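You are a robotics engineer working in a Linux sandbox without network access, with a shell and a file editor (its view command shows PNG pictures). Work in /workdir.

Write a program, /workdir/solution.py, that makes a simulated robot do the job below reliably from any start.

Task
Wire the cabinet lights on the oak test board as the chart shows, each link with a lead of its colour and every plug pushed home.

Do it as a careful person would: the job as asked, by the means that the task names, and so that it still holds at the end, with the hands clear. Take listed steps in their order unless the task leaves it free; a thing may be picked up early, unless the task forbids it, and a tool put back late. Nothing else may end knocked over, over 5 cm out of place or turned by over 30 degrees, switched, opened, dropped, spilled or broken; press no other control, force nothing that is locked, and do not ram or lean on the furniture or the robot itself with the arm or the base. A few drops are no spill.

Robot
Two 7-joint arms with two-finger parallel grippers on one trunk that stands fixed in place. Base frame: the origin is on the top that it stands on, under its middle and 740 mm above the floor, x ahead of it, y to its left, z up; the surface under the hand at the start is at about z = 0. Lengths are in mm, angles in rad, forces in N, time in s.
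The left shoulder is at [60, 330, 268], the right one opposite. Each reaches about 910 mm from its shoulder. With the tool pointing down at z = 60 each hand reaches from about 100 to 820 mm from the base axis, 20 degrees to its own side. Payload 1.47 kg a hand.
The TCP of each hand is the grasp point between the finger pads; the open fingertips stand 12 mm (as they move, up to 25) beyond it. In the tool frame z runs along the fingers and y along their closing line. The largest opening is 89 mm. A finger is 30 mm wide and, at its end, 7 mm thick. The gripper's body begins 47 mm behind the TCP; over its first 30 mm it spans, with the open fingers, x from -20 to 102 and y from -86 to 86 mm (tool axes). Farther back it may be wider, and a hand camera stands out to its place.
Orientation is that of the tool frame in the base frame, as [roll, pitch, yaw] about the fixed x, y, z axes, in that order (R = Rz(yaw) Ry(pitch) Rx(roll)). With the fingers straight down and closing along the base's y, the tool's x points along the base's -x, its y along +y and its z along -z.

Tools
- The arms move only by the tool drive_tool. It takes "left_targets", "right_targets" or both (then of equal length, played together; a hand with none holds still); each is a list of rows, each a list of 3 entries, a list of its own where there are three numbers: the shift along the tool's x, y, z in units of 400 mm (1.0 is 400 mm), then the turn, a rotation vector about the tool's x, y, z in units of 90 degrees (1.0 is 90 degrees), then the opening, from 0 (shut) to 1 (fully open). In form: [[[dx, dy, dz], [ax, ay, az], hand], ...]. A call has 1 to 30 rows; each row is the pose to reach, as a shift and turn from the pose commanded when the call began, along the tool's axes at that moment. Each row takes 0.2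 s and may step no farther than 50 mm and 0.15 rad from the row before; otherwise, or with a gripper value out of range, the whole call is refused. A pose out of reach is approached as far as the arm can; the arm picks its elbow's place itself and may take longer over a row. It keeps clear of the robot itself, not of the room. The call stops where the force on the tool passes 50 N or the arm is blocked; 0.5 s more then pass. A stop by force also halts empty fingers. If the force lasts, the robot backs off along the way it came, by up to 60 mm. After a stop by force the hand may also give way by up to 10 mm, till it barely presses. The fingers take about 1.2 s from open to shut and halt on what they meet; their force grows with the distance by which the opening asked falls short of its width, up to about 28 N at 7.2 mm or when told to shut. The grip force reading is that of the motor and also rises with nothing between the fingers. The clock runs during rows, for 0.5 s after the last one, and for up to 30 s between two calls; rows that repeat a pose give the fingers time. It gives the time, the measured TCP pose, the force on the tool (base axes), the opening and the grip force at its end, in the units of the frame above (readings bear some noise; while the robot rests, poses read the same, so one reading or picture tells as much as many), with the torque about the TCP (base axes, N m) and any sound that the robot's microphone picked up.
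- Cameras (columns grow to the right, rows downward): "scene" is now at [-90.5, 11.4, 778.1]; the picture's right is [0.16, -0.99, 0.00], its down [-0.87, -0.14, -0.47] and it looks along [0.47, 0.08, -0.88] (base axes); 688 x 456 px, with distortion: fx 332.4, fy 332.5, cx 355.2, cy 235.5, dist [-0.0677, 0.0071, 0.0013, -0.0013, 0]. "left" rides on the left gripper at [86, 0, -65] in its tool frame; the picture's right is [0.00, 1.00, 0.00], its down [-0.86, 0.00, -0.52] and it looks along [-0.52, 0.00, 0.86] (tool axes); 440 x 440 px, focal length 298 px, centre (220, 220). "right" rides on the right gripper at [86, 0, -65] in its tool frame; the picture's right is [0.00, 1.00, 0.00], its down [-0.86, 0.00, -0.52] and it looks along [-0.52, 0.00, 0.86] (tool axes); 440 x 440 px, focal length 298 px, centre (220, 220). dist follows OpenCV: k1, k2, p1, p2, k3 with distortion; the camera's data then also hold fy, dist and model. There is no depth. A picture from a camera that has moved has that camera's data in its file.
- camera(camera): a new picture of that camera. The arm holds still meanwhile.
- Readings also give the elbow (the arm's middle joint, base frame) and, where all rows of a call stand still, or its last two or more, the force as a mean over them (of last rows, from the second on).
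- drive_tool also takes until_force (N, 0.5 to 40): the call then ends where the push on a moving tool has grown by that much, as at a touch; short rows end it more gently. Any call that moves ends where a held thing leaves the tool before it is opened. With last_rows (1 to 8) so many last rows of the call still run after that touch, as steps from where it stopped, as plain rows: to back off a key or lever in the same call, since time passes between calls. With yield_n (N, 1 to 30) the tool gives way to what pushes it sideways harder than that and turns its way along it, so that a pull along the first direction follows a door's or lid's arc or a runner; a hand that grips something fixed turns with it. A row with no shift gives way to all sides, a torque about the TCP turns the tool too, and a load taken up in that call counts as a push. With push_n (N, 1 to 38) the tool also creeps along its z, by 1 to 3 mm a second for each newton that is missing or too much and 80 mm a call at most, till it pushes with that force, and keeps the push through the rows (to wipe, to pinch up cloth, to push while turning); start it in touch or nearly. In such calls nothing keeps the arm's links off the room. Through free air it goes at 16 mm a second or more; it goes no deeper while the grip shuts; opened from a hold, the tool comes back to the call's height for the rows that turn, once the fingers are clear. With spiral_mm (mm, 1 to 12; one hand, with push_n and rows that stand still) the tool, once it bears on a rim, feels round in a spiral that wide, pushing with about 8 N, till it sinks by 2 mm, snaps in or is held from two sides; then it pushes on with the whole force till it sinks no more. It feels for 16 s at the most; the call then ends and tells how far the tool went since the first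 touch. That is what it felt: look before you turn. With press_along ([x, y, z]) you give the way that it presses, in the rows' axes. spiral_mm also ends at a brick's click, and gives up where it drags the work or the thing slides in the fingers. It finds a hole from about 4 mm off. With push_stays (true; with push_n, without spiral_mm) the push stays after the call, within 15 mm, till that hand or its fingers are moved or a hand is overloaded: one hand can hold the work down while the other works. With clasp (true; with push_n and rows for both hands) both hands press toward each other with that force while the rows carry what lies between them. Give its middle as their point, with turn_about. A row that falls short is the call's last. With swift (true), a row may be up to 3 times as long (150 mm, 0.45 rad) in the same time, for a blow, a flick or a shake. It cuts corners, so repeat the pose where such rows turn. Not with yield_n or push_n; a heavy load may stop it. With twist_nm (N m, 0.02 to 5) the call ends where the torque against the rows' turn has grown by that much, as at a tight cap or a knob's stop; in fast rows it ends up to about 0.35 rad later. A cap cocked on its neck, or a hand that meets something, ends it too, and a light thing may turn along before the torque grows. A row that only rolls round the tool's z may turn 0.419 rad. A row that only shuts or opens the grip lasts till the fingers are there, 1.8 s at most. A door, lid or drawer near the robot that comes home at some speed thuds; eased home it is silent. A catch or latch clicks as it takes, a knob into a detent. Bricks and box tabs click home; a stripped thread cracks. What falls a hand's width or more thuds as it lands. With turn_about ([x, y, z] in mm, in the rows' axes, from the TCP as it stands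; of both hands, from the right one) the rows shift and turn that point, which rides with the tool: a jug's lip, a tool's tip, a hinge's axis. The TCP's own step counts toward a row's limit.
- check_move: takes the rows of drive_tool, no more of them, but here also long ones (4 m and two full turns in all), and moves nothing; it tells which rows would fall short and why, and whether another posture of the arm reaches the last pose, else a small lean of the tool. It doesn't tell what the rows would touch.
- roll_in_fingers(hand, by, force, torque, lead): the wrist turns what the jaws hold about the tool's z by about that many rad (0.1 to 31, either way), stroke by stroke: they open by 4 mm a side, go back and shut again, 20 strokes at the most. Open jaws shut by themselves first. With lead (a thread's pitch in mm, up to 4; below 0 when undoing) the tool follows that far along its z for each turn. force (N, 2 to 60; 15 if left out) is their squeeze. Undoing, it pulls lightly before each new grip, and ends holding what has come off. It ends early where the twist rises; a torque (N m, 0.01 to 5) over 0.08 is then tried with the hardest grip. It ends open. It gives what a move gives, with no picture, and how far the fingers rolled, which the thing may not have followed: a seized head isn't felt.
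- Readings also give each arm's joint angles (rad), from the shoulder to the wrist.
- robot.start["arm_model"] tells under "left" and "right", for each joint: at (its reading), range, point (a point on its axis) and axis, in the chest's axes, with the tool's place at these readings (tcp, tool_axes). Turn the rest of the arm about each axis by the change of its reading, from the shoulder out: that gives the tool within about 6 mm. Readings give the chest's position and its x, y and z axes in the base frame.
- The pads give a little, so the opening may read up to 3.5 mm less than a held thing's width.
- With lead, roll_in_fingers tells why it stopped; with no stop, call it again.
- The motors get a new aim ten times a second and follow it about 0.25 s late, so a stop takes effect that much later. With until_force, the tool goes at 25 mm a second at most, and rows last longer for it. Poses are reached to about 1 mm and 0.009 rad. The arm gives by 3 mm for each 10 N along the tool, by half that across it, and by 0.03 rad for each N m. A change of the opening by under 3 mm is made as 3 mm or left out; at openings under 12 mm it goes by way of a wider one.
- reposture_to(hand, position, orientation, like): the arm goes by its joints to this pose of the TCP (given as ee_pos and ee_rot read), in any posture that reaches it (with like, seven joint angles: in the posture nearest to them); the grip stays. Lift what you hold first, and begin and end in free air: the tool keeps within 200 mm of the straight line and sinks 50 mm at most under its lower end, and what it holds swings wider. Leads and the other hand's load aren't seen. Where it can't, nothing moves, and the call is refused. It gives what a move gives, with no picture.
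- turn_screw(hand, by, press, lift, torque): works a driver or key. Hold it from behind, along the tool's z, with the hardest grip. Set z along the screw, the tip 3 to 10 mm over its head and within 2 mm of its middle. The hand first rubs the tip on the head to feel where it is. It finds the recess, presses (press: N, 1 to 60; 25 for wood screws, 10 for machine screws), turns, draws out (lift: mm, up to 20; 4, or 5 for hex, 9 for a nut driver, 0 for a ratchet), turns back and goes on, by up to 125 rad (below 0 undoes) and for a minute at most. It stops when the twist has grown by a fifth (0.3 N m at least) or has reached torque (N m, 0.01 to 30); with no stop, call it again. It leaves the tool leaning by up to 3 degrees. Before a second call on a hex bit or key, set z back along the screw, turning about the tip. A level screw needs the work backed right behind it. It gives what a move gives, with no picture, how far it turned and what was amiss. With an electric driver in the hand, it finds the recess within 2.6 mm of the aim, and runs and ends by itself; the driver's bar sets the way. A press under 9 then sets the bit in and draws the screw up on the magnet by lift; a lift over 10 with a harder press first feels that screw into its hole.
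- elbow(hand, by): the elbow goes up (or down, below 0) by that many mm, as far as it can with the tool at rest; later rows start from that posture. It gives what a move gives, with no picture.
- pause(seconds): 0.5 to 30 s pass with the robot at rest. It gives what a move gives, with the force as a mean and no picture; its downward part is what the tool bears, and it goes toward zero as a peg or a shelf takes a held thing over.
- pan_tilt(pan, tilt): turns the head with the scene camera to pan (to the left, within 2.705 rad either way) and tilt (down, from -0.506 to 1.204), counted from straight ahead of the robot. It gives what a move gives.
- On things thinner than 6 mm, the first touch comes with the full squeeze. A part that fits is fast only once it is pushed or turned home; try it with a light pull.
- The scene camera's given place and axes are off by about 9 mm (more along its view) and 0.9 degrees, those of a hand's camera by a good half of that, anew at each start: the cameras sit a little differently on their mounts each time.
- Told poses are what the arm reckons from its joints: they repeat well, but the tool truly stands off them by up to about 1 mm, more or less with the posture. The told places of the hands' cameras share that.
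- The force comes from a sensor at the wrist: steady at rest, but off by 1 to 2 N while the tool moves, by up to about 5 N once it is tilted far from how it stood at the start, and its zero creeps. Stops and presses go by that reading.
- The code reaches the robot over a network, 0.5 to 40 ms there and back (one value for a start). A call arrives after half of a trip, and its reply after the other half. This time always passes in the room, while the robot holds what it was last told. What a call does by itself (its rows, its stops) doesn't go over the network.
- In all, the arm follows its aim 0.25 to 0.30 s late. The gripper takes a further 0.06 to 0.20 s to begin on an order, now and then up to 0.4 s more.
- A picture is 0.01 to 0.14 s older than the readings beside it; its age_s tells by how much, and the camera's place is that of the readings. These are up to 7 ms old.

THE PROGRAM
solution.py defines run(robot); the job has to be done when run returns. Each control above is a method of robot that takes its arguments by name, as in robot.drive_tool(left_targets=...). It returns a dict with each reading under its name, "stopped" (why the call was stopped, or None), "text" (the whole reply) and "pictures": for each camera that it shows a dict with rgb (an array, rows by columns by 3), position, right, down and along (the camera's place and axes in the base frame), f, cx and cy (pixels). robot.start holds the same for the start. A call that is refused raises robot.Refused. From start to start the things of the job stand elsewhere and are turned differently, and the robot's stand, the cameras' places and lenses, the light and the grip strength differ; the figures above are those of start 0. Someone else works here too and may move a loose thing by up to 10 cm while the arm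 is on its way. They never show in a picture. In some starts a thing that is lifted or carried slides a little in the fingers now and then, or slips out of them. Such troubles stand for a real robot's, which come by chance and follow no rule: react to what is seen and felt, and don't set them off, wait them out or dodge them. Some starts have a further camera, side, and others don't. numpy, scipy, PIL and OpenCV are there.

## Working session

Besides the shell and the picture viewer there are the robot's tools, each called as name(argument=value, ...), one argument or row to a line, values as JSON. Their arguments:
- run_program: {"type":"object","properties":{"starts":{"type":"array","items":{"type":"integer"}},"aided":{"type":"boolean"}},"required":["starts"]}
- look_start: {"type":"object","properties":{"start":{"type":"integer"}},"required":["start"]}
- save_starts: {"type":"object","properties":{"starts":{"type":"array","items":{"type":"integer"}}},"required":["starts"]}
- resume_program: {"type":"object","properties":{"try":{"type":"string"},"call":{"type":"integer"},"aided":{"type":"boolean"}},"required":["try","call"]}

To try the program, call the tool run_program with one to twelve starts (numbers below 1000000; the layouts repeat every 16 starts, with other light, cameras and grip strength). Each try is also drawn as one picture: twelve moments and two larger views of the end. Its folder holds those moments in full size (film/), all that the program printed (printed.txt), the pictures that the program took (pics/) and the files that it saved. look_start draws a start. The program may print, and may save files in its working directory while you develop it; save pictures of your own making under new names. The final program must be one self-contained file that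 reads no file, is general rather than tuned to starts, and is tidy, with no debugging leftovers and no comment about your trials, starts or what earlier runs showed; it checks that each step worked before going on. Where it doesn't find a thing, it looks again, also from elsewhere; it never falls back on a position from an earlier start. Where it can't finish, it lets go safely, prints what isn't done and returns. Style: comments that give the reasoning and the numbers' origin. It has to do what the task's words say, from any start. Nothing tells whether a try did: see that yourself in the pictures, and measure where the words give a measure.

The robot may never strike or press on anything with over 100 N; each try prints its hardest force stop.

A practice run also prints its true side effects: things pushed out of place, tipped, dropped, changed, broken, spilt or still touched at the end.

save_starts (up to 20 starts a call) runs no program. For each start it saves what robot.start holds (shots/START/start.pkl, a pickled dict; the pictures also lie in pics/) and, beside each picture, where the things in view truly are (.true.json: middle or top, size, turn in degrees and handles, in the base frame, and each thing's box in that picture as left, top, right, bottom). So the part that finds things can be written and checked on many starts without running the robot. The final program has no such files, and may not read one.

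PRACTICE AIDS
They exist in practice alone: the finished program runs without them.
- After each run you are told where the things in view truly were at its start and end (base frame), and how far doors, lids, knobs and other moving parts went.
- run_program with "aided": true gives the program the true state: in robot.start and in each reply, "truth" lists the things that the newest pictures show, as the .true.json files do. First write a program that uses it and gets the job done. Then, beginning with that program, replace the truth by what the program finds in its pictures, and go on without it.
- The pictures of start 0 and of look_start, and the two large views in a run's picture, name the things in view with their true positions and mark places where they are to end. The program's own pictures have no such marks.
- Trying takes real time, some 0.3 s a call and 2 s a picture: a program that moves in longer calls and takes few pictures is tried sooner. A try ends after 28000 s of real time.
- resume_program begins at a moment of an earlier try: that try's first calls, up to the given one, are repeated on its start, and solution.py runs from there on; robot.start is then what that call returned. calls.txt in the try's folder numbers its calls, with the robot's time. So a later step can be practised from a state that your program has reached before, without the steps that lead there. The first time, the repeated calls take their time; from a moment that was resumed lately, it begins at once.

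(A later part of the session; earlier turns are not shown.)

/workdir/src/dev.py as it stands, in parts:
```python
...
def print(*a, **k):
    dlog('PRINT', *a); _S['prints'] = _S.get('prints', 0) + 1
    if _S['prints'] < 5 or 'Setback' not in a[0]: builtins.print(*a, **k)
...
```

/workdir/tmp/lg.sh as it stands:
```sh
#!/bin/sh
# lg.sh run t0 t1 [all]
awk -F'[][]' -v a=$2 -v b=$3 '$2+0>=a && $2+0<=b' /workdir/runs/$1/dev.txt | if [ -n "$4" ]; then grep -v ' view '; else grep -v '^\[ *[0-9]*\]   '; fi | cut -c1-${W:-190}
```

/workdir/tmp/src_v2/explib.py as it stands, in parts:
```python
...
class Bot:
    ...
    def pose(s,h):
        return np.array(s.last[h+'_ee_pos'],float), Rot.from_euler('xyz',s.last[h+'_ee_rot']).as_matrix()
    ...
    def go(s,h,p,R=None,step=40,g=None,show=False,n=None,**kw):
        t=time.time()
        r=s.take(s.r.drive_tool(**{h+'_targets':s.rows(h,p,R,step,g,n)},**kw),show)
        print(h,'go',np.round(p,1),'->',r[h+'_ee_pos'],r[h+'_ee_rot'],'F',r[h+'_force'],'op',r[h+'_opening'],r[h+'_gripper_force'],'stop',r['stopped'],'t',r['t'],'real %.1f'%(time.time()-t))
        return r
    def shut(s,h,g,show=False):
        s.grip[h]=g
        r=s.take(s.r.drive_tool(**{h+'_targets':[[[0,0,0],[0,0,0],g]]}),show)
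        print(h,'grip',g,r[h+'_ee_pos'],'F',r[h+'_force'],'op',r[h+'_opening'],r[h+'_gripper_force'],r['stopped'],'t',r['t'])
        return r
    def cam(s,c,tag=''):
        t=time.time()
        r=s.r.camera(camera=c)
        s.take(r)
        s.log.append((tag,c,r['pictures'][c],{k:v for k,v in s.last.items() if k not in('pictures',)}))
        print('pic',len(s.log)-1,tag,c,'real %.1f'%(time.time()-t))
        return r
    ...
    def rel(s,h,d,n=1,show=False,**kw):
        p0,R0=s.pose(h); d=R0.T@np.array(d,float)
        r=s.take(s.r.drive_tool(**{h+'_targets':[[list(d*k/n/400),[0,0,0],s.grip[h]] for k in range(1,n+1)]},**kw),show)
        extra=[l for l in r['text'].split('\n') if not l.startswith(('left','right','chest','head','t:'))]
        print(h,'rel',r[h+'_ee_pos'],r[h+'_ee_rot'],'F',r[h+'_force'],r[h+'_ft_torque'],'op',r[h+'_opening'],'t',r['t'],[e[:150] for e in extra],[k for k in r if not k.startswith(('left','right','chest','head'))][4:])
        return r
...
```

```bash
cd /workdir && cat src/explib.py src/e6.py; sed -n '290,300p' runs/015_start31/calls.txt | cut -c1-200; W=250 tmp/lg.sh 015_start20 570 800 all | head -90
```

```text
import numpy as np, cv2, time, pickle
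from scipy.spatial.transform import Rotation as Rot
def down(yaw=0., tilt=0.):
    R0=np.array([[-1.,0,0],[0,1,0],[0,0,-1]])
    return Rot.from_euler('z',yaw).as_matrix()@Rot.from_euler('y',-tilt).as_matrix()@R0
class Bot:
    def __init__(s,robot):
        s.r=robot; s.last=robot.start; s.grip={h:robot.start[h+'_opening']/89 for h in('left','right')}
        s.log=[]
    def pose(s,h):
        return np.array(s.last[h+'_ee_pos'],float), Rot.from_euler('xyz',s.last[h+'_ee_rot']).as_matrix()
    def take(s,r,show=False):
        if 'left_ee_pos' in r: s.last=r
        if show: print(r['text'], list(r.get('pictures',{})))
        return r
    def rows(s,h,p,R,step=40,g=None,n=None):
        p0,R0=s.pose(h)
        if R is None: R=R0
        d=R0.T@(np.array(p,float)-p0); a=Rot.from_matrix(R0.T@R).as_rotvec()
        if n is None: n=max(1,int(np.ceil(max(np.linalg.norm(d)/step,np.linalg.norm(a)/0.13))))
        if g is not None: s.grip[h]=g
        return [[list(d*k/n/400),list(a*k/n/(np.pi/2)),min(1,s.grip[h])] for k in range(1,n+1)]
    def go(s,h,p,R=None,step=40,g=None,show=False,n=None,**kw):
        t=time.time()
        r=s.take(s.r.drive_tool(**{h+'_targets':s.rows(h,p,R,step,g,n)},**kw),show)
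        print(h,'go',np.round(p,1),'->',r[h+'_ee_pos'],r[h+'_ee_rot'],'F',r[h+'_force'],'op',r[h+'_opening'],r[h+'_gripper_force'],'stop',r['stopped'],'t',r['t'],'real %.1f'%(time.time()-t))
        return r
    def shut(s,h,g,show=False):
        s.grip[h]=g
        r=s.take(s.r.drive_tool(**{h+'_targets':[[[0,0,0],[0,0,0],g]]}),show)
        print(h,'grip',g,r[h+'_ee_pos'],'F',r[h+'_force'],'op',r[h+'_opening'],r[h+'_gripper_force'],r['stopped'],'t',r['t'])
        return r
    def cam(s,c,tag=''):
        t=time.time()
        r=s.r.camera(camera=c)
        s.take(r)
        s.log.append((tag,c,r['pictures'][c],{k:v for k,v in s.last.items() if k not in('pictures',)}))
        print('pic',len(s.log)-1,tag,c,'real %.1f'%(time.time()-t))
        return r
    def save(s): pickle.dump(s.log,open('log.pkl','wb'))
    def fine(s,h,p,R,n=3,tol=0.25):
        for i in range(n):
            p0,R0=s.pose(h)
            if np.linalg.norm(p0-p)<tol and Rot.from_matrix(R0.T@R).magnitude()<0.004: break
            s.go(h,p,R)
    def rel(s,h,d,n=1,show=False,**kw):
        p0,R0=s.pose(h); d=R0.T@np.array(d,float)
        r=s.take(s.r.drive_tool(**{h+'_targets':[[list(d*k/n/400),[0,0,0],s.grip[h]] for k in range(1,n+1)]},**kw),show)
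        extra=[l for l in r['text'].split('\n') if not l.startswith(('left','right','chest','head','t:'))]
        print(h,'rel',r[h+'_ee_pos'],r[h+'_ee_rot'],'F',r[h+'_force'],r[h+'_ft_torque'],'op',r[h+'_opening'],'t',r['t'],[e[:150] for e in extra],[k for k in r if not k.startswith(('left','right','chest','head'))][4:])
        return r
    def both(s,pl,Rl,pr,Rr,g=None):
        n=max(len(s.rows('left',pl,Rl,45)),len(s.rows('right',pr,Rr,45)))
        r=s.take(s.r.drive_tool(left_targets=s.rows('left',pl,Rl,g=g,n=n),right_targets=s.rows('right',pr,Rr,g=g,n=n)))
        print('both',r['left_ee_pos'],r['right_ee_pos'],r['left_elbow'],r['right_elbow'],r['left_joint angles'],r['right_joint angles'],r['stopped'])
    def grips(s,g):
        s.grip={'left':g,'right':g}
        row=[[[0,0,0],[0,0,0],g]]
        s.take(s.r.drive_tool(left_targets=row,right_targets=row))

def _work(self):
    self.calibrate(); self.locate_board(); self.survey()
    leads = [e for e in self.ends if self.ends.index(e) < self.ends.index(e.other)]
    groups = []
    for a, b in itertools.combinations(leads, 2):
        d = distance_to_course(a.cord, b.cord)
        if d.min() < 6:
            p = a.cord[d < 6]; c = (p.min(0) + p.max(0)) / 2
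            hand = self.hands[int(c[1] < 0)]
            idle = self.hands[hand is self.hands[0]]
            aside = idle.place; aside[1] = idle.side * max(idle.side * aside[1], HANDS_APART + 90 - hand.side * c[1])
            first = len(_V)
            for dx, dy, tilt in ((30, -90, 0), (30, 90, 0), (-50, 0, 0), (90, 0, -0.2)):
                hand.asked = 89.0
                try: self.arms.travel({hand: [(np.array([c[0] + dx, c[1] + dy, 170.]), tool_axes(0, tilt))] * 2, idle: [(aside, idle.axes)]})
                except Setback as s: print(s)
                hand.look()
            groups.append((self.ends.index(a), self.ends.index(b), list(range(first, len(_V)))))
            self.look_from([at_height(self.board.point(-156, -10 + h.side * 225), SURVEY_Z) for h in self.hands], tool_axes(0, SURVEY_TILT))
    _STATES[0]['groups'] = groups
Job.work = _work
290 385.7 s drive_tool
291 388.6 s drive_tool
292 390.0 s drive_tool
293 398.5 s drive_tool
294 403.0 s drive_tool
295 406.2 s drive_tool
296 408.8 s drive_tool
297 410.4 s drive_tool
298 411.8 s drive_tool
299 414.3 s drive_tool
300 417.4 s drive_tool
[  578]   #350 20 {'until_force': 3.0} r [415.1, -137.6, 54.7] F[-0.7, -0.1, -0.4] op12.7 el [-294]  
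[  583]   #351 10 {'push_n': 25.0, 'press_along': [1, 0, 0], 'spiral_mm': 5.0} r [424.7, -137.8, 54.9] F[-2.0, -0.2, 0.3] op12.7 el [-292] stopped in row 10 (right hand): it sank and bears again, or is held from two sides ['the right tool went since 
[  586]   #352 10 {'push_n': 35.0, 'press_along': [1, 0, 0]} r [424.9, -137.8, 55.0] F[-35.1, -4.1, 16.9] op12.7 el [-292]  
[  588] PUSHED False right du 10.5 dv 0.0 z 55.0
[  588]   #353 5  r [414.4, -137.1, 54.7] F[0.4, -0.3, -0.3] op12.7 el [-294]  
[  590]   #354 3  r [399.8, -138.3, 54.5] F[0.1, -0.1, 0.1] op12.7 el [-296]  
[  591]   #355 3 {'until_force': 7.0} r [360.4, -138.2, 80.2] F[0.6, -0.5, -0.3] op12.7 el [-311]  
[  593]   #356 5 {'until_force': 7.0} r [358.7, -138.6, 36.9] F[0.4, -0.1, -0.1] op12.7 el [-299]  
[  596]   #357 6 {'until_force': 3.0} r [358.7, -138.1, 25.3] F[0.6, -0.3, -0.1] op12.7 el [-294]  
[  598]   #358 1  r [358.6, -138.1, 25.2] F[0.5, -0.2, 0.0] op23.7 el [-294]  
[  599]   #359 4  r [357.9, -137.6, 114.6] F[0.3, -0.1, 0.1] op23.1 el [-323]  ['heard: thud']
[  600] LAID [365.6, -138.2]
[  600] PRINT Setback: SPLITTER 2: the plug didn't snap in.
[  600]   #360 7  l [281.4, 251.8, 340.3] F[-0.5, -0.2, 0.4] op88.8 r [279.3, -198.3, 340.4] F[0.6, -0.3, -0.5] op88.4 el [426, -403]  
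[  602] SURVEY 19 b7(363,-159,45|1.13)
[  602] MOVE b7 -> SPLITTER 2 call 362
[  602]   #363 7  l [281.4, 251.9, 340.3] F[-0.7, 0.0, 0.4] op88.8 r [349.6, -158.2, 115.4] F[0.3, -0.1, 0.1] op22.8 el [426, -332]  
[  606] CLOSE [361.9, -159.2] 42.7 1.01 hindrance 999
[  606] PULL CLEAR
[  606]   #366 8  r [288.3, -237.5, 45.8] F[0.4, 0.0, 0.3] op16.0 el [-355]  
[  609]   #367 13 {'until_force': 3.0} r [289.1, -237.2, 25.1] F[0.6, -0.3, 1.6] op16.0 el [-341] stopped in row 12 (right hand): touch 
[  612] DOWN right [288.8, -237.5] 41.6 along -108.0 open 16 height 0.1
[  612]   #368 1  r [289.0, -237.3, 25.1] F[0.4, -0.3, -0.2] op2.9 el [-341]  
[  613]   #369 6 {'until_force': 7.0} r [249.4, -275.4, 31.0] F[3.9, 0.7, 0.8] op2.9 el [-601] stopped in row 6 (right hand): touch 
[  618] PRINT Setback: SPLITTER 2: a hand didn't arrive (stopped in row 6 (right hand): the force on the tool changed by as much as was asked; the commanded pose now lies on the row's line, as far along as the tool got).
[  618]   #370 3 {'until_force': 5.0} r [249.7, -274.2, 25.3] F[5.0, 0.5, 2.9] op2.9 el [-601]  
[  619]   #371 1  r [250.6, -274.2, 25.8] F[1.2, 0.1, 0.0] op23.1 el [-601]  
[  622]   #372 4  r [251.0, -274.5, 113.3] F[11.6, 2.3, -4.6] op23.7 el [-608]  
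[  623]   #373 2  r [263.2, -270.7, 159.4] F[11.0, 2.5, -8.3] op24.8 el [-612] stopped in row 2 (right hand): the force on the tool passed its limit at 54 N (the readings are from after the stop) ['stops so far: 1, the hardest at 54 N']
[  625] PRINT Setback: a hand didn't arrive (stopped in row 2 (right hand): the force on the tool passed its limit at 54 N (the readings are from after the stop); the commanded pose is now the measured one).
[  625]   #374 1  r [263.6, -269.4, 169.9] F[10.1, 2.6, -8.3] op23.7 el [-611]  ['stops so far: 1, the hardest at 54 N']
[  626] REPOSTURE right [1.1, -1.4, -0.7, 2.9, -0.7, 1.5, 0.3] stopped (right hand): the force on the tool passed its limit at 57 N (the readings are from after the stop); the commanded pose is now the measured one
[  627]   #376 6  l [280.6, 251.5, 340.2] F[-0.6, 0.0, 0.8] op88.8 r [281.4, -197.8, 344.3] F[0.6, -0.1, -0.3] op88.8 el [427, -522]  ['stops so far: 2, the hardest at 57 N']
[  628]   #377 1  r [279.0, -198.3, 340.2] F[1.0, -0.3, -0.3] op88.8 el [-528]  ['stops so far: 2, the hardest at 57 N']
[  629] SURVEY 20 b7(276,-259,69|1.00)
[  629] MOVE b7 -> SPLITTER 2 call 379
[  629]   #380 7  l [280.6, 251.3, 340.2] F[-0.6, -0.2, 0.7] op88.8 r [260.6, -259.3, 114.8] F[0.5, -0.1, -0.1] op22.4 el [427, -535]  ['stops so far: 2, the hardest at 57 N']
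[  633] CLOSE [277.5, -259.0] 68.7 0.94 hindrance 144.0
[  633]   #383 12  r [275.6, -266.5, 46.2] F[0.5, 0.0, 0.4] op22.4 el [-552]  ['stops so far: 2, the hardest at 57 N']
[  636]   #384 13 {'until_force': 3.0} r [275.2, -265.2, 35.8] F[0.5, -0.1, 0.5] op22.4 el [-546] stopped in row 5 (right hand): touch ['stops so far: 2, the hardest at 57 N']
[  638] DOWN right [275.0, -265.5] 68.7 along -7.0 open 23 height 10.8
[  638] PRINT Setback: SPLITTER 2: something lies over the plug.
[  638]   #385 1  r [275.2, -265.2, 35.7] F[0.4, -0.1, 0.2] op28.3 el [-546]  ['stops so far: 2, the hardest at 57 N']
[  639]   #386 4  r [275.0, -265.3, 115.7] F[0.8, -0.1, -0.1] op28.3 el [-573]  ['stops so far: 2, the hardest at 57 N']
[  640]   #387 2  r [275.0, -264.2, 169.5] F[0.6, 0.1, 0.0] op28.3 el [-580]  ['stops so far: 2, the hardest at 57 N']
[  641] REPOSTURE right [0.3, -0.9, 0.2, 2.5, 0.1, 1.4, 0.5] None
[  643]   #389 2  l [280.6, 251.4, 340.2] F[-0.7, -0.1, 0.6] op88.8 r [278.8, -198.3, 339.9] F[0.8, -0.2, -0.3] op88.8 el [427, -391]  ['stops so far: 2, the hardest at 57 N']
[  644] SURVEY 21 b7(276,-259,68|1.00)
[  644] MOVE b7 -> SPLITTER 2 call 391
[  644]   #392 7  l [280.6, 251.3, 340.2] F[-0.6, -0.3, 1.0] op88.8 r [261.0, -260.3, 115.1] F[0.8, -0.1, 0.2] op23.1 el [426, -381]  ['stops so far: 2, the hardest at 57 N']
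[  648] CLOSE [278.1, -259.8] 68.6 0.95 hindrance 128.0
[  648] PULL CLEAR
[  648]   #395 12  r [260.5, -308.9, 46.1] F[0.8, 0.0, 0.1] op16.4 el [-409]  ['stops so far: 2, the hardest at 57 N']
[  652]   #396 13 {'until_force': 3.0} r [260.4, -309.2, 25.1] F[0.8, 0.5, 0.7] op16.4 el [-404] stopped in row 12 (right hand): touch ['stops so far: 2, the hardest at 57 N']
[  654] DOWN right [260.3, -309.1] 74.3 along -52.0 open 16 height 0.1
[  654]   #397 1  r [260.3, -309.2, 25.0] F[0.6, 0.2, 0.0] op3.2 el [-404]  ['stops so far: 2, the hardest at 57 N']
[  656]   #398 7 {'until_force': 7.0} r [230.4, -414.6, 30.6] F[1.2, 0.6, 0.2] op3.2 el [-441]  ['stops so far: 2, the hardest at 57 N']
[  662]   #399 1  r [230.5, -415.4, 30.3] F[0.7, 0.4, 0.1] op16.4 el [-441]  ['stops so far: 2, the hardest at 57 N']
[  663]   #400 4  r [231.0, -415.2, 115.2] F[0.9, 0.1, 0.4] op16.4 el [-433]  ['stops so far: 2, the hardest at 57 N']
[  664]   #401 2  r [230.2, -414.3, 169.7] F[1.0, 0.1, 0.1] op16.4 el [-449]  ['stops so far: 2, the hardest at 57 N']
[  665] REPOSTURE right [0.3, -0.9, 0.2, 2.5, 0.1, 1.4, 0.5] None
[  668]   #403 2  l [280.6, 251.4, 340.2] F[-0.5, 0.0, 1.0] op88.8 r [279.7, -199.3, 339.8] F[1.0, -0.1, -0.4] op88.4 el [426, -390]  ['stops so far: 2, the hardest at 57 N']
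[  669] SURVEY 22 b7(237,-344,93|1.19)
[  669] MOVE b7 -> SPLITTER 2 call 405
[  669]   #406 8  l [280.6, 251.4, 340.2] F[-0.5, -0.1, 0.8] op88.8 r [221.3, -343.2, 114.8] F[0.8, 0.1, 0.2] op22.4 el [427, -431]  ['stops so far: 2, the hardest at 57 N']
[  673] CLOSE [238.8, -347.6] 92.3 1.18 hindrance 31.5
[  673]   #409 15  r [238.6, -354.7, 46.3] F[0.9, 0.1, -0.1] op22.4 el [-510]  ['stops so far: 2, the hardest at 57 N']
[  677]   #410 13 {'until_force': 3.0} r [239.0, -354.9, 32.6] F[0.9, -0.1, 0.0] op22.4 el [-528] stopped in row 6 (right hand): touch ['stops so far: 2, the hardest at 57 N']
[  679] DOWN right [239.1, -354.6] 92.3 along -7.0 open 23 height 7.6
[  679] PRINT Setback: SPLITTER 2: something lies over the plug.
[  679]   #411 1  r [238.6, -354.8, 33.6] F[0.8, 0.1, -0.1] op28.3 el [-525]  ['stops so far: 2, the hardest at 57 N']
[  680]   #412 4  r [238.9, -353.5, 114.7] F[1.2, 0.4, 0.0] op28.3 el [-536]  ['stops so far: 2, the hardest at 57 N']
[  681]   #413 2  r [239.3, -354.2, 170.1] F[1.1, 0.1, -0.3] op28.3 el [-549]  ['stops so far: 2, the hardest at 57 N']
[  682] REPOSTURE right [0.3, -0.9, 0.2, 2.5, 0.1, 1.4, 0.5] None
[  685]   #415 2  l [280.6, 251.4, 340.2] F[-0.5, -0.3, 0.9] op88.8 r [279.1, -198.9, 340.1] F[1.1, 0.0, -0.6] op88.8 el [427, -391]  ['stops so far: 2, the hardest at 57 N']
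[  686] SURVEY 23 b7(238,-344,94|1.22)
[  686] MOVE b7 -> SPLITTER 2 call 417
[  686]   #418 8  l [280.5, 251.4, 340.2] F[-0.6, -0.3, 0.7] op88.8 r [223.5, -344.2, 115.0] F[0.5, 0.1, 0.1] op23.1 el [427, -411]  ['stops so far: 2, the hardest at 57 N']
[  690] CLOSE [240.5, -346.7] 93.2 1.15 hindrance 40.5
[  690] PULL CLEAR
[  690]   #421 14  r [240.0, -377.4, 46.0] F[0.8, 0.0, 0.0] op16.4 el [-471]  ['stops so far: 2, the hardest at 57 N']
[  694]   #422 13 {'until_force': 3.0} r [240.1, -377.5, 33.3] F[0.7, 0.1, -0.1] op16.4 el [-471] stopped in row 6 (right hand): touch ['stops so far: 2, the hardest at 57 N']
[  696] DOWN right [240.3, -377.2] 88.8 along -32.0 open 16 height 8.3
[  696] PRINT Setback: SPLITTER 2: the fingers came down on something.
[  696]   #423 1  r [241.1, -377.7, 33.2] F[0.6, 0.1, 0.2] op23.1 el [-473]  ['stops so far: 2, the hardest at 57 N']
[  696]   #424 4  r [240.1, -376.9, 114.6] F[0.9, 0.5, -0.2] op23.1 el [-477]  ['stops so far: 2, the hardest at 57 N']
[  698]   #425 2  r [240.3, -377.3, 170.1] F[0.8, 0.1, -0.1] op23.1 el [-489]  ['stops so far: 2, the hardest at 57 N']
[  699] REPOSTURE right [0.3, -0.9, 0.2, 2.5, 0.1, 1.4, 0.5] None
[  701]   #427 2  l [280.6, 251.3, 340.2] F[-0.5, -0.4, 0.8] op88.8 r [279.2, -198.5, 339.7] F[1.0, 0.0, -0.2] op88.8 el [427, -391]  ['stops so far: 2, the hardest at 57 N']
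[  703] SURVEY 24 b7(240,-344,93|1.21)
```

```bash
cd /workdir && cat > tmp/el.py <<'E'
import re,glob,sys,numpy as np
import matplotlib; 
E
cat > tmp/el.py <<'E'
import re,glob,sys,numpy as np,cv2
pts=[]
for f in sorted(sum([glob.glob('/workdir/runs/%s_*/dev.txt'%r) for r in sys.argv[1:]],[])):
    last=None
    for l in open(f):
        m=re.search(r' el \[([^\]]*)\]',l)
        if not m: continue
        els=[int(x) for x in m.group(1).split(',')]
        hs=re.findall(r' ([lr]) \[([^\]]*)\] F',l)
        for (h,p),e in zip(hs,els):
            p=[float(x) for x in p.split(',')]
            pts.append((h=='r',*p,abs(e)))
            if abs(e)>500 and (last is None or float(l[1:6])-last>20):
                print(f.split('/')[3],l[:14],h,p,e); 
            if abs(e)>500: last=float(l[1:6])
P=np.array(pts)
im=np.full((800,1300,3),255,np.uint8)
for k,(z0,z1) in enumerate(((0,60),(60,130))):
    for r,x,y,z,e in P[(P[:,3]>z0)&(P[:,3]<z1)][np.argsort(P[(P[:,3]>z0)&(P[:,3]<z1),4])]:
        c=(0,160,0) if e<400 else (0,200,255) if e<460 else (0,100,255) if e<520 else (255,0,255)
        cv2.circle(im,(int(650-y*1.2),int(400*k+(520-x)*1.1)),3,c,-1)
    for x in (200,250,300,400): cv2.putText(im,str(x),(5,int(400*k+(520-x)*1.1)),0,0.5,(0,0,0))
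    for y in (-400,-330,-200,0,200,330): cv2.putText(im,str(y),(int(650-y*1.2),400*k+390),0,0.5,(0,0,0))
cv2.imwrite('/workdir/tmp/a.png',im)
E
python3 tmp/el.py 012 014 015
```

```text
014_start0 [    0]   #1 7 l [260.0, 329.8, 250.5] 534
014_start1 [    0]   #1 7 r [260.1, -329.7, 250.1] -551
014_start10 [    0]   #1 7 r [259.8, -329.5, 250.6] -524
014_start12 [    0]   #1 7 r [260.4, -329.7, 249.6] -551
014_start15 [    0]   #1 6 l [260.1, 330.3, 250.1] 532
014_start2 [    0]   #1 6 r [260.0, -330.0, 250.0] -518
014_start4 [    0]   #1 6 l [259.6, 330.1, 250.2] 570
014_start5 [    6]   #2 6 r [260.4, -330.0, 249.7] -542
014_start8 [    0]   #1 7 l [259.6, 329.6, 249.5] 524
015_start16 [    0]   #1 6 r [259.8, -329.9, 250.7] -542
015_start17 [    0]   #1 6 r [260.2, -329.5, 250.4] -551
015_start18 [    0]   #1 7 r [260.4, -330.3, 250.4] -542
015_start20 [    0]   #1 8 l [259.8, 330.6, 250.2] 560
015_start20 [  613]   #369 r [249.4, -275.4, 31.0] -601
015_start20 [  673]   #409 r [238.6, -354.7, 46.3] -510
015_start20 [  707]   #433 r [240.8, -362.4, 45.9] -543
015_start21 [    0]   #1 6 l [259.5, 329.8, 249.8] 518
015_start24 [    0]   #1 6 r [260.0, -329.9, 249.8] -542
015_start25 [    0]   #1 7 r [260.1, -330.1, 249.5] -508
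015_start26 [    0]   #1 6 r [259.9, -329.5, 250.0] -551
015_start28 [    0]   #1 7 r [259.6, -330.1, 250.1] -527
015_start28 [ 1158]   #834 l [283.5, 315.6, 340.4] 503
015_start29 [    0]   #1 6 l [259.5, 330.3, 250.2] 535
015_start31 [    0]   #1 6 r [260.0, -330.0, 249.7] -541
```

View /workdir/tmp/a.png

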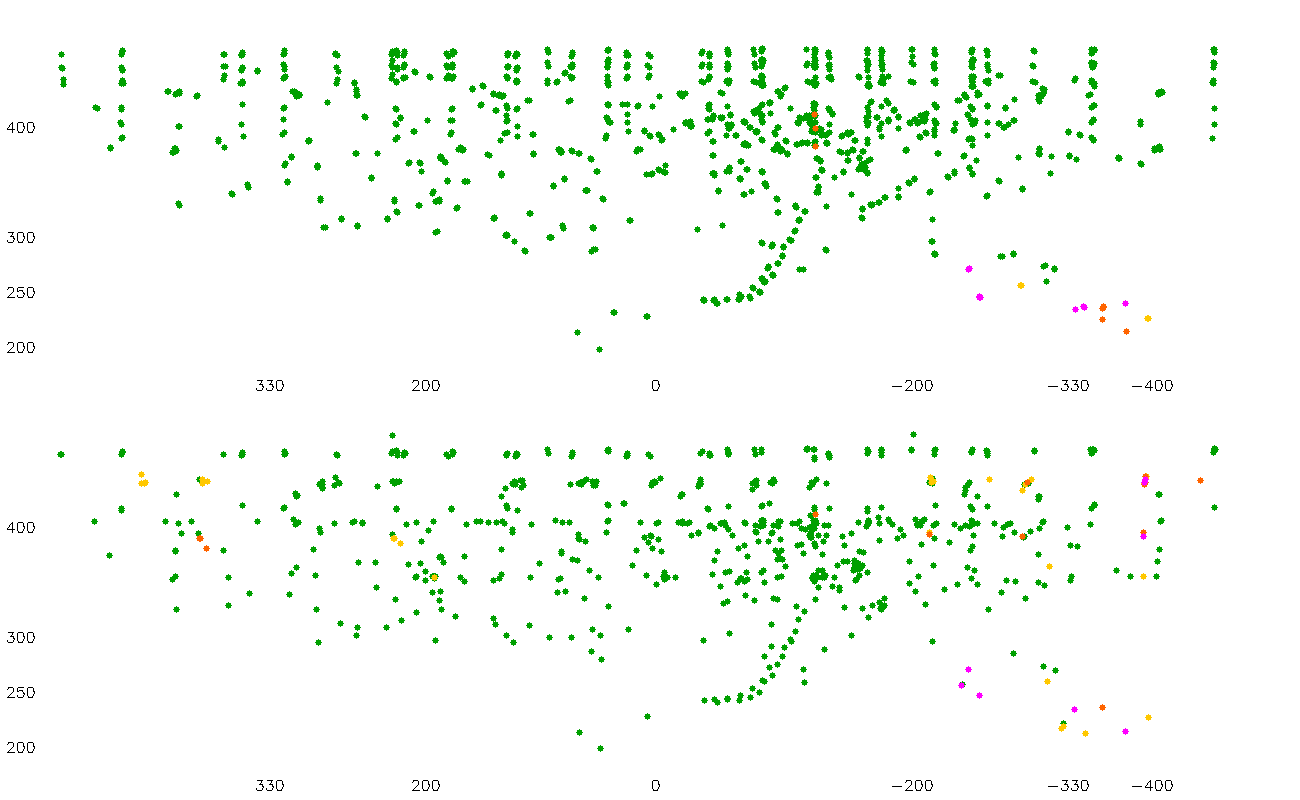

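```bash
cd /workdir && grep -h "heard" runs/015_start20/dev.txt | sed 's/{.*}//' | awk '{print $1,$2,$3,$4,$NF}' | tr '\n' ';'; echo; grep -E "MOVE|PUSHED" runs/015_start20/dev.txt | tail -32 | cut -c1-80; grep -c thud runs/01[245]*/dev.txt | grep -v ':0'; grep -c "pop" runs/01[245]*/dev.txt | grep -v ':0'
```

```text
[ 174] #152 10 snap'];[ 203] #166 10 snap'];[ 237] #181 10 snap'];[ 267] #196 10 snap'];[ 315] #223 10 snap'];[ 348] #237 10 snap'];[ 399] #264 10 snap'];[ 454] #293 10 snap'];[ 486] #307 10 snap'];[ 514] #321 10 snap'];[ 547] #337 10 snap'];[ 599] #359 4 thud'];[ 761] #458 10 N'];
[  206] PUSHED True left du 6.4 dv -0.4 z 55.2
[  210] MOVE r2 -> DIMMER OUT call 171
[  239] PUSHED True left du 8.3 dv -0.5 z 51.3
[  245] MOVE b6 -> SINK IN call 187
[  270] PUSHED True right du 10.6 dv -0.6 z 55.5
[  274] MOVE y1 -> PARK call 201
[  295] MOVE r5 -> DRIVER OUT call 214
[  319] PUSHED True left du 5.3 dv -0.6 z 56.1
[  323] MOVE y1 -> DIMMER SENSOR call 228
[  351] PUSHED True left du 5.3 dv -0.3 z 55.2
[  355] MOVE r3 -> PARK call 242
[  378] MOVE b8 -> HOB IN call 255
[  402] PUSHED True left du 9.0 dv -1.5 z 55.5
[  409] MOVE b7 -> PARK call 271
[  430] MOVE b10 -> WINDOW IN call 284
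[  458] PUSHED True right du 6.8 dv 0.1 z 55.1
[  463] MOVE b11 -> SPLITTER 3 call 298
[  490] PUSHED True right du 7.6 dv 0.1 z 54.7
[  494] MOVE b9 -> SPLITTER 1 call 312
[  518] PUSHED True right du 10.5 dv 0.4 z 54.9
[  524] MOVE r3 -> SPLITTER IN call 328
[  552] PUSHED True left du 4.8 dv -0.7 z 56.0
[  556] MOVE b7 -> SPLITTER 2 call 342
[  588] PUSHED False right du 10.5 dv 0.0 z 55.0
[  602] MOVE b7 -> SPLITTER 2 call 362
[  629] MOVE b7 -> SPLITTER 2 call 379
[  644] MOVE b7 -> SPLITTER 2 call 391
[  669] MOVE b7 -> SPLITTER 2 call 405
[  686] MOVE b7 -> SPLITTER 2 call 417
[  703] MOVE b7 -> SPLITTER 2 call 429
[  729] MOVE b7 -> SPLITTER 2 call 445
[  764] PUSHED True right du 7.1 dv 0.7 z 55.6
runs/015_start20/dev.txt:1
runs/015_start31/dev.txt:5
runs/012_start15/dev.txt:1
```

```bash
cd /workdir && tmp/lg.sh 015_start28 0 700 | grep -v -E "CROSS|BOARD|CAL|REPOST" | cut -c1-150 | grep -v SURVEY | head -100
```

```text
[   36] UNWEAVE ('r4', ['r2'])
[   36] MOVE r4 -> PARK call 41
[   38] CLOSE [344.6, 35.8] -27.7 1.28 hindrance 0.0
[   43] DOWN left [338.4, 39.1] -27.7 along -7.0 open 23 height 0.0
[   44] TOOK over 18.5 opening 12.8
[   56] LAID [368.5, 124.1]
[   67] UNWEAVE ('r2', ['r4'])
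[   67] MOVE r3 -> PARK call 66
[   69] CLOSE [390.3, 157.6] 12.7 1.24 hindrance 0.0
[   74] DOWN left [383.5, 156.1] 12.7 along -7.0 open 23 height 0.0
[   75] TOOK over 18.6 opening 12.8
[   86] LAID [377.9, 204.1]
[   96] UNWEAVE None
[  103] UNWEAVE ('r2', ['r4'])
[  103] MOVE r2 -> PARK call 103
[  104] CLOSE [404.0, 99.2] 13.6 1.22 hindrance 13.5
[  108] DOWN left [397.2, 97.6] 13.6 along -7.0 open 23 height 0.1
[  110] TOOK over 18.7 opening 12.8
[  122] LAID [379.1, 175.1]
[  133] UNWEAVE None
[  139] UNWEAVE None
[  146] UNWEAVE None
[  146] MOVE b10 -> HOB IN call 152
[  148] CLOSE [390.5, -104.1] -9.6 1.22 hindrance 0.0
[  152] DOWN right [383.6, -102.9] -9.6 along -7.0 open 23 height 0.3
[  153] TOOK over 18.9 opening 12.8
[  166] PUSHED True right du 4.8 dv -0.5 z 54.4
[  171] MOVE y1 -> SENSOR OUT call 166
[  174] CLOSE [327.8, 256.9] -1.4 1.28 hindrance 0.0
[  179] DOWN left [320.8, 257.1] -1.4 along -7.0 open 23 height 0.0
[  180] TOOK over 18.5 opening 12.8
[  196] PUSHED True left du 6.2 dv 0.5 z 54.5
[  200] MOVE r4 -> DIMMER OUT call 180
[  204] CLOSE [369.0, 124.3] 2.3 1.23 hindrance 0.0
[  209] DOWN left [362.0, 124.0] 2.3 along -7.0 open 23 height 0.0
[  210] TOOK over 18.5 opening 12.8
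[  241] PUSHED True left du 6.7 dv 0.4 z 53.3
[  243] PRINT Setback: DIMMER OUT: a hand didn't arrive (stopped in row 3 (left hand): the force on the tool passed its limit at 50 N (the readings ar
[  252] MOVE y0 -> DIMMER SENSOR call 203
[  257] CLOSE [332.5, 206.1] -38.9 1.30 hindrance 6.75
[  262] DOWN left [327.1, 210.5] -38.9 along -7.0 open 23 height 0.2
[  263] TOOK over 18.7 opening 12.8
[  278] PUSHED True left du 2.6 dv 0.6 z 54.6
[  284] MOVE b7 -> SINK IN call 220
[  289] CLOSE [417.0, -402.6] 38.1 1.14 hindrance 999
[  293] DOWN right [409.1, -408.8] 15.2 along -10.0 open 34 height -0.3
[  295] TOOK over 18.9 opening 12.8
[  309] PUSHED True right du 6.8 dv -1.3 z 54.1
[  318] MOVE b11 -> PARK call 240
[  323] CLOSE [380.4, -142.0] -4.0 1.22 hindrance 0.0
[  327] DOWN right [373.4, -141.5] -4.0 along -7.0 open 23 height 0.4
[  329] TOOK over 19.0 opening 12.4
[  336] LAID [391.3, -109.4]
[  343] MOVE b6 -> PARK call 259
[  349] CLOSE [381.0, -352.7] 29.1 1.17 hindrance 0.0
[  354] DOWN right [374.9, -356.1] 29.1 along -7.0 open 23 height 0.2
[  355] TOOK over 18.8 opening 12.4
[  364] LAID [391.3, -424.4]
[  371] MOVE b9 -> WINDOW IN call 278
[  377] CLOSE [367.3, -272.3] -32.3 1.25 hindrance 0.0
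[  382] DOWN right [361.4, -268.6] -32.3 along -7.0 open 23 height 0.4
[  383] TOOK over 19.0 opening 12.8
[  398] PUSHED True right du 3.8 dv 0.2 z 54.5
[  404] MOVE b8 -> SPLITTER 3 call 295
[  410] CLOSE [402.7, -223.7] 7.3 1.05 hindrance 0.0
[  414] DOWN right [395.8, -224.6] 7.3 along -7.0 open 23 height 0.4
[  415] TOOK over 19.0 opening 12.8
[  428] PUSHED True right du 5.3 dv -0.2 z 54.8
[  438] MOVE b11 -> SPLITTER 1 call 315
[  444] CLOSE [389.6, -108.6] 0.6 1.23 hindrance 0.0
[  449] DOWN right [382.6, -108.7] 0.6 along -7.0 open 23 height 0.6
[  450] TOOK over 19.2 opening 12.8
[  464] PUSHED True right du 4.4 dv 0.3 z 54.2
[  473] MOVE b6 -> SPLITTER 2 call 335
[  478] CLOSE [392.9, -424.7] -3.7 1.14 hindrance 0.0
[  483] DOWN right [385.9, -424.2] -3.7 along -7.0 open 23 height 0.2
[  484] TOOK over 18.7 opening 12.4
[  503] PUSHED True right du 6.4 dv -0.3 z 55.5
[  512] MOVE r5 -> SPLITTER IN call 355
[  518] CLOSE [346.1, -62.8] -29.1 0.76 hindrance 999
[  518] PULL CLEAR
[  524] DOWN right [236.0, 30.3] -57.8 along -152.0 open 16 height 0.4
[  537] MOVE r5 -> SPLITTER IN call 372
[  542] CLOSE [319.0, -65.4] -48.7 0.88 hindrance 160.0
[  546] DOWN right [314.4, -60.1] -48.7 along -7.0 open 23 height 5.1
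[  552] TOOK over 22.2 opening 12.0
[  567] PUSHED True right du 3.2 dv 0.4 z 59.5
[  571] MOVE r3 -> DRIVER OUT call 387
[  575] CLOSE [378.2, 194.3] 21.9 1.09 hindrance 272.25
[  578] DOWN left [371.7, 191.7] 21.9 along -7.0 open 23 height 13.0
[  578] PRINT Setback: DRIVER OUT: something lies over the plug.
[  585] MOVE r2 -> DIMMER IN call 400
[  590] CLOSE [415.7, -147.0] 0.0 1.17 hindrance 999
[  590] PULL CLEAR
[  594] DOWN right [269.5, -102.0] -21.3 along -156.0 open 16 height 0.4
[  603] MOVE r2 -> DIMMER IN call 414
[  607] CLOSE [417.5, -147.0] 6.3 0.79 hindrance 999
[  607] PULL CLEAR
[  613] DOWN right [254.6, -91.6] -44.9 along -172.0 open 16 height 0.5
[  624] MOVE r2 -> DIMMER IN call 431
```

```bash
cd /workdir && W=400 tmp/lg.sh 015_start28 209 252 all; python3 tmp/rv.py 015_start28 '[3,6,7,8,16,17,18,19]' '(330,-190)' n
```

```text
[  209] DOWN left [362.0, 124.0] 2.3 along -7.0 open 23 height 0.0
[  209]   #186 1  l [361.7, 124.1, 25.0] F[0.0, -0.2, 0.1] op12.8 el [297]  
[  210] TOOK over 18.5 opening 12.8
[  210]   #187 13 {'until_force': 7.0} l [400.9, 18.2, 54.4] F[-0.4, -0.1, -0.5] op12.8 el [273]  
[  219]   #188 16 {'until_force': 3.0} l [408.8, 18.9, 54.7] F[-0.5, 0.2, -0.3] op12.8 el [272] stopped in row 9 (left hand): touch 
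[  221]   #189 10 {'push_n': 25.0, 'press_along': [1, 0, 0], 'spiral_mm': 5.0} l [415.8, 18.5, 54.8] F[-5.4, -1.3, -9.7] op12.0 el [275]  ['the left tool went since the first touch: [5.3, -0.1, 0.0]']
[  238]   #190 10 {'push_n': 35.0, 'press_along': [1, 0, 0]} l [424.9, 18.7, 53.3] F[-34.9, 6.0, 4.5] op12.0 el [273]  ['heard: snap']
[  241] PUSHED True left du 6.7 dv 0.4 z 53.3
[  241]   #191 1  l [424.9, 22.9, 53.0] F[-37.3, 14.4, 6.9] op20.0 el [275]  
[  242]   #192 3  l [425.6, 21.1, 66.2] F[-1.9, -0.2, 1.5] op22.8 el [275] stopped in row 3 (left hand): the force on the tool passed its limit at 50 N (the readings are from after the stop) ['stops so far: 1, the hardest at 50 N']
[  243] PRINT Setback: DIMMER OUT: a hand didn't arrive (stopped in row 3 (left hand): the force on the tool passed its limit at 50 N (the readings are from after the stop); the commanded pose is now the measured one).
[  243]   #193 1  l [425.6, 21.7, 64.9] F[-1.1, 0.2, 0.4] op28.8 el [275]  ['stops so far: 1, the hardest at 50 N']
[  244]   #194 3  l [425.5, 21.7, 115.0] F[-0.3, 0.0, -0.5] op28.8 el [283]  ['stops so far: 1, the hardest at 50 N']
[  245]   #195 8  l [283.5, 150.9, 339.8] F[-0.3, 0.0, -0.2] op88.4 r [283.6, -299.4, 340.5] F[0.0, -0.3, -0.3] op88.8 el [363, -361]  ['stops so far: 1, the hardest at 50 N']
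[  247]   #198 5  l [283.1, 316.5, 340.3] F[-0.3, -0.2, -0.1] op88.4 r [282.6, -183.8, 339.2] F[-0.2, -0.7, 0.1] op88.8 el [376, -357]  ['stops so far: 1, the hardest at 50 N']
[  249]   #201 7  l [284.2, 84.3, 339.7] F[-0.2, 0.0, 0.1] op88.4 r [284.2, -415.4, 340.0] F[-0.5, -0.2, -0.5] op88.8 el [345, -358]  ['stops so far: 1, the hardest at 50 N']
[  252] SURVEY 6 y0(334,206,-37|1.11) r2(382,179,39|0.91) r3(381,195,20|1.04) r5(347,-64,-29|0.80) b6(380,-353,37|1.26) b7(417,-399,39|1.22) b8(398,-222,-30|1.20) b9(366,-273,-34|1.18) b11(381,-141,-5|1.26)
[  252] MOVE y0 -> DIMMER SENSOR call 203
[  252]   #204 7  l [319.6, 207.4, 115.1] F[0.1, -0.2, -0.5] op22.4 r [284.4, -414.9, 340.0] F[-0.1, -0.3, -0.3] op88.8 el [329, -358]  ['stops so far: 1, the hardest at 50 N']
```

View /workdir/tmp/a.png

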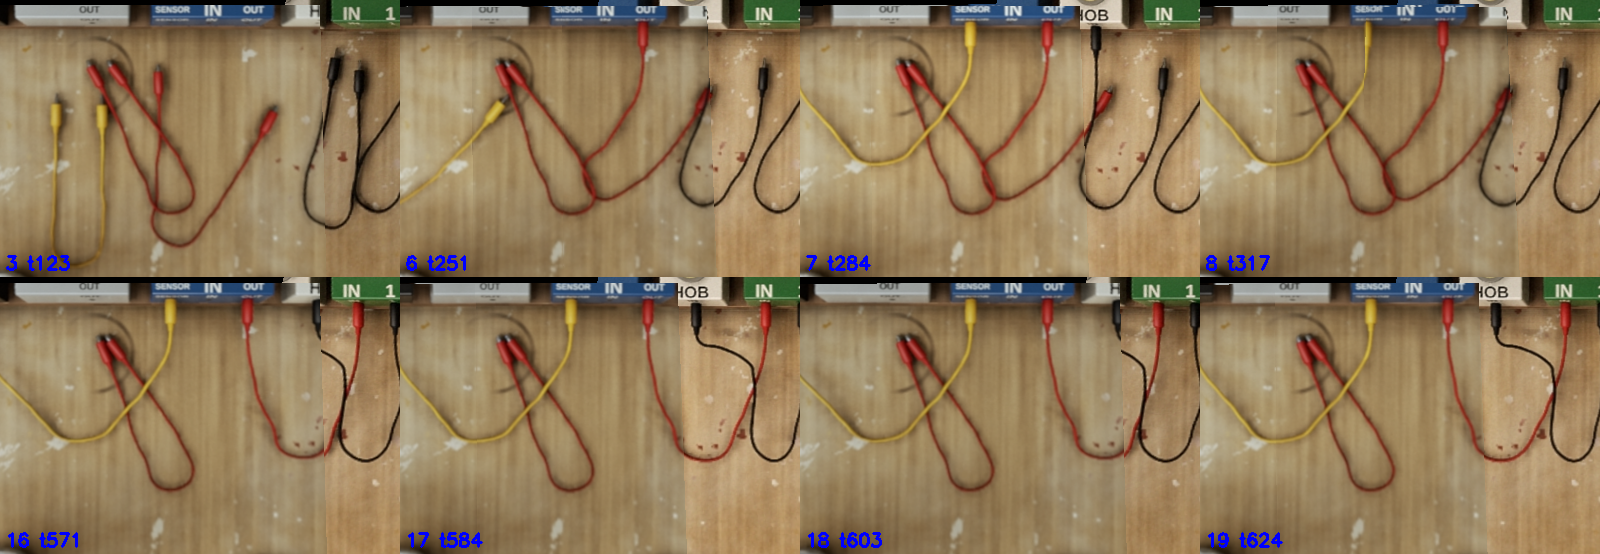

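```bash
cd /workdir && tmp/lg.sh 015_start28 624 1300 | grep -v -E "CROSS|BOARD|CAL|REPOST" | cut -c1-130 | head -90; python3 tmp/rv.py 015_start28 '[22,25,28,31,34,37,42,49]' '(330,-190)' n
```

```text
[  624] SURVEY 19 r2(418,-144,-2|0.84) r3(385,179,37|0.95)
[  624] MOVE r2 -> DIMMER IN call 431
[  629] CLOSE [415.3, -147.3] 0.0 1.17 hindrance 999
[  629] PULL CLEAR
[  634] DOWN right [249.9, -83.1] -56.7 along -184.0 open 16 height 0.3
[  644] SURVEY 20 r2(418,-135,0|0.80) r3(382,195,21|0.78)
[  644] MOVE r2 -> DIMMER IN call 445
[  648] CLOSE [417.5, -146.7] 6.3 0.74 hindrance 999
[  648] PULL CLEAR
[  654] DOWN right [231.8, 2.7] -76.9 along -216.0 open 16 height 0.5
[  656] PRINT Setback: DIMMER IN: the fingers haven't the lead alone.
[  666] SURVEY 21 r2(418,-144,0|0.88) r3(381,195,20|1.00)
[  666] MOVE r3 -> DRIVER OUT call 461
[  671] CLOSE [378.4, 194.4] 21.9 1.09 hindrance 272.25
[  671] PULL CLEAR
[  676] DOWN left [344.4, 180.3] 23.9 along -40.0 open 16 height 0.0
[  677] PRINT Setback: DRIVER OUT: the fingers haven't the lead alone.
[  684] SURVEY 22 r2(418,-144,-2|0.83) r3(381,194,19|1.01)
[  684] MOVE r2 -> DIMMER IN call 476
[  689] CLOSE [415.4, -147.3] 0.0 1.19 hindrance 999
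[  689] PULL CLEAR
[  695] DOWN right [247.6, -74.7] -63.6 along -192.0 open 16 height 0.2
[  705] SURVEY 23 r2(418,-136,0|0.80) r3(382,194,20|0.81)
[  705] MOVE r2 -> DIMMER IN call 490
[  709] CLOSE [417.5, -147.0] 6.3 0.78 hindrance 999
[  709] PULL CLEAR
[  715] DOWN right [247.4, -64.6] -74.5 along -196.0 open 16 height 0.3
[  727] SURVEY 24 r2(418,-144,0|0.84) r3(381,194,19|1.01)
[  727] MOVE r2 -> DIMMER IN call 507
[  732] CLOSE [415.3, -147.3] 0.9 1.17 hindrance 999
[  732] PULL CLEAR
[  738] DOWN right [243.7, -56.4] -89.6 along -212.0 open 16 height 0.4
[  752] SURVEY 25 r2(421,-144,0|0.78) r3(381,195,19|1.03)
[  752] MOVE r2 -> DIMMER IN call 524
[  757] CLOSE [415.6, -147.4] 0.0 1.17 hindrance 999
[  757] PULL CLEAR
[  762] DOWN right [263.7, -95.4] -40.3 along -168.0 open 16 height 0.4
[  773] SURVEY 26 r2(421,-144,0|0.77) r3(381,195,19|1.00)
[  773] MOVE r2 -> DIMMER IN call 541
[  778] CLOSE [415.6, -147.7] 0.0 1.18 hindrance 999
[  778] PULL CLEAR
[  783] DOWN right [280.1, -106.7] -29.4 along -148.0 open 16 height 0.3
[  794] SURVEY 27 r2(421,-144,0|0.77) r3(381,194,19|1.01)
[  794] MOVE r2 -> DIMMER IN call 558
[  799] CLOSE [415.7, -147.6] 0.0 1.19 hindrance 999
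[  799] PULL CLEAR
[  804] DOWN right [287.3, -110.8] -30.6 along -140.0 open 16 height 0.5
[  815] SURVEY 28 r2(421,-144,0|0.78) r3(381,194,19|1.01)
[  815] MOVE r2 -> DIMMER IN call 575
[  820] CLOSE [415.0, -147.2] 0.0 1.19 hindrance 999
[  820] PULL CLEAR
[  825] DOWN right [295.2, -111.6] -24.1 along -132.0 open 16 height 0.4
[  833] SURVEY 29 r2(421,-144,0|0.77) r3(381,195,19|1.00)
[  833] MOVE r2 -> DIMMER IN call 590
[  838] CLOSE [415.3, -147.3] 0.0 1.19 hindrance 999
[  838] PULL CLEAR
[  843] DOWN right [327.2, -129.0] -21.0 along -96.0 open 16 height 0.4
[  852] SURVEY 30 r2(421,-145,-2|0.75) r3(381,194,19|1.00)
[  852] MOVE r2 -> DIMMER IN call 605
[  857] CLOSE [415.4, -146.9] 0.9 1.18 hindrance 999
[  857] PULL CLEAR
[  861] DOWN right [319.8, -124.7] -22.9 along -104.0 open 16 height 0.3
[  870] SURVEY 31 r2(418,-144,0|0.89) r3(381,195,20|1.02)
[  870] MOVE r2 -> DIMMER IN call 620
[  875] CLOSE [415.7, -147.2] 0.0 1.18 hindrance 999
[  875] PULL CLEAR
[  879] DOWN right [309.8, -120.8] -28.3 along -112.0 open 16 height 4.0
[  879] PRINT Setback: DIMMER IN: the fingers came down on something.
[  886] SURVEY 32 r2(418,-144,-1|0.83) r3(381,194,19|0.99)
[  886] MOVE r3 -> DRIVER OUT call 633
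[  890] CLOSE [379.0, 194.2] 21.0 1.09 hindrance 288.0
[  890] PULL CLEAR
[  895] DOWN left [337.3, 175.6] 21.5 along -48.0 open 16 height 0.1
[  902] SURVEY 33 r2(418,-135,0|0.80) r3(385,179,37|0.95)
[  902] MOVE r3 -> DRIVER OUT call 645
[  906] CLOSE [381.8, 178.3] 37.3 1.15 hindrance 150.75
[  909] DOWN left [376.2, 174.1] 37.3 along -7.0 open 23 height 12.6
[  909] PRINT Setback: DRIVER OUT: something lies over the plug.
[  914] SURVEY 34 r2(418,-136,0|0.81) r3(385,179,37|0.97)
[  914] MOVE r2 -> DIMMER IN call 655
[  917] CLOSE [417.8, -147.0] 4.0 0.90 hindrance 999
[  917] PULL CLEAR
[  924] DOWN right [246.9, -45.1] -92.2 along -216.0 open 16 height 0.4
[  935] SURVEY 35 r2(418,-136,0|0.83) r3(385,179,37|0.97)
[  935] MOVE r2 -> DIMMER IN call 669
[  939] CLOSE [417.5, -147.0] 6.3 0.85 hindrance 999
[  939] PULL CLEAR
[  944] DOWN right [258.5, -85.6] -49.8 along -172.0 open 16 height 0.4
[  954] SURVEY 36 r2(421,-136,0|0.75) r3(385,179,38|0.97)
[  954] MOVE r2 -> DIMMER IN call 683
```

View /workdir/tmp/a.png

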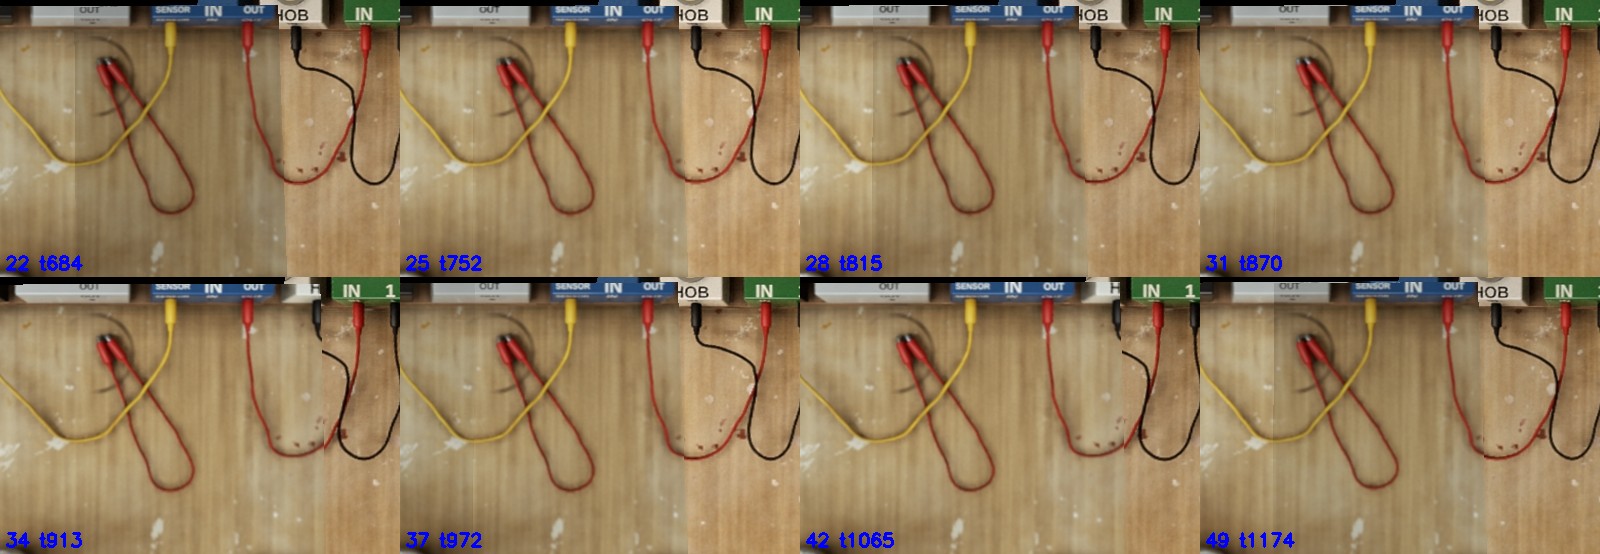

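```bash
cd /workdir && cp -r src tmp/src_v3 && cp solution.py tmp/solution_dev_v3.py && cat src/explib.py > solution.py && cat >> solution.py <<'E'
def tr(r):
    for t in r.get('truth') or []:
        if 'plug' in t['name'] and abs(t['centre'][1]-35)<25 and t['centre'][0]>430: print('   ',t['name'],np.round(t['centre'],1),t['yaw'],t['tilt'])
def run(robot):
    b=Bot(robot); h='right'; b.grip[h]=0
    p,R=b.pose(h); print(p)
    tr(b.cam(h))
    b.shut(h,17/89)
    tr(b.cam(h))
    for x in (448,444,441,438,434):
        b.go(h,[x,p[1],p[2]],R,step=10)
        b.shut(h,0); tr(b.cam(h)); b.shut(h,17/89)
    b.go(h,[438,p[1],p[2]],R,step=10); b.shut(h,0)
    for k in range(3):
        b.rel(h,[8,0,0],n=8,until_force=10+6*k); tr(b.cam(h))
    b.rel(h,[0,0,0],n=10,push_n=30,press_along=[1,0,0]); tr(b.cam(h))
    for k in range(4): b.rel(h,[-2,0,0],n=1)
    b.shut(h,23/89); b.go(h,[430,p[1],115],R); tr(b.cam(h))
E
```

```text
(no output)
```

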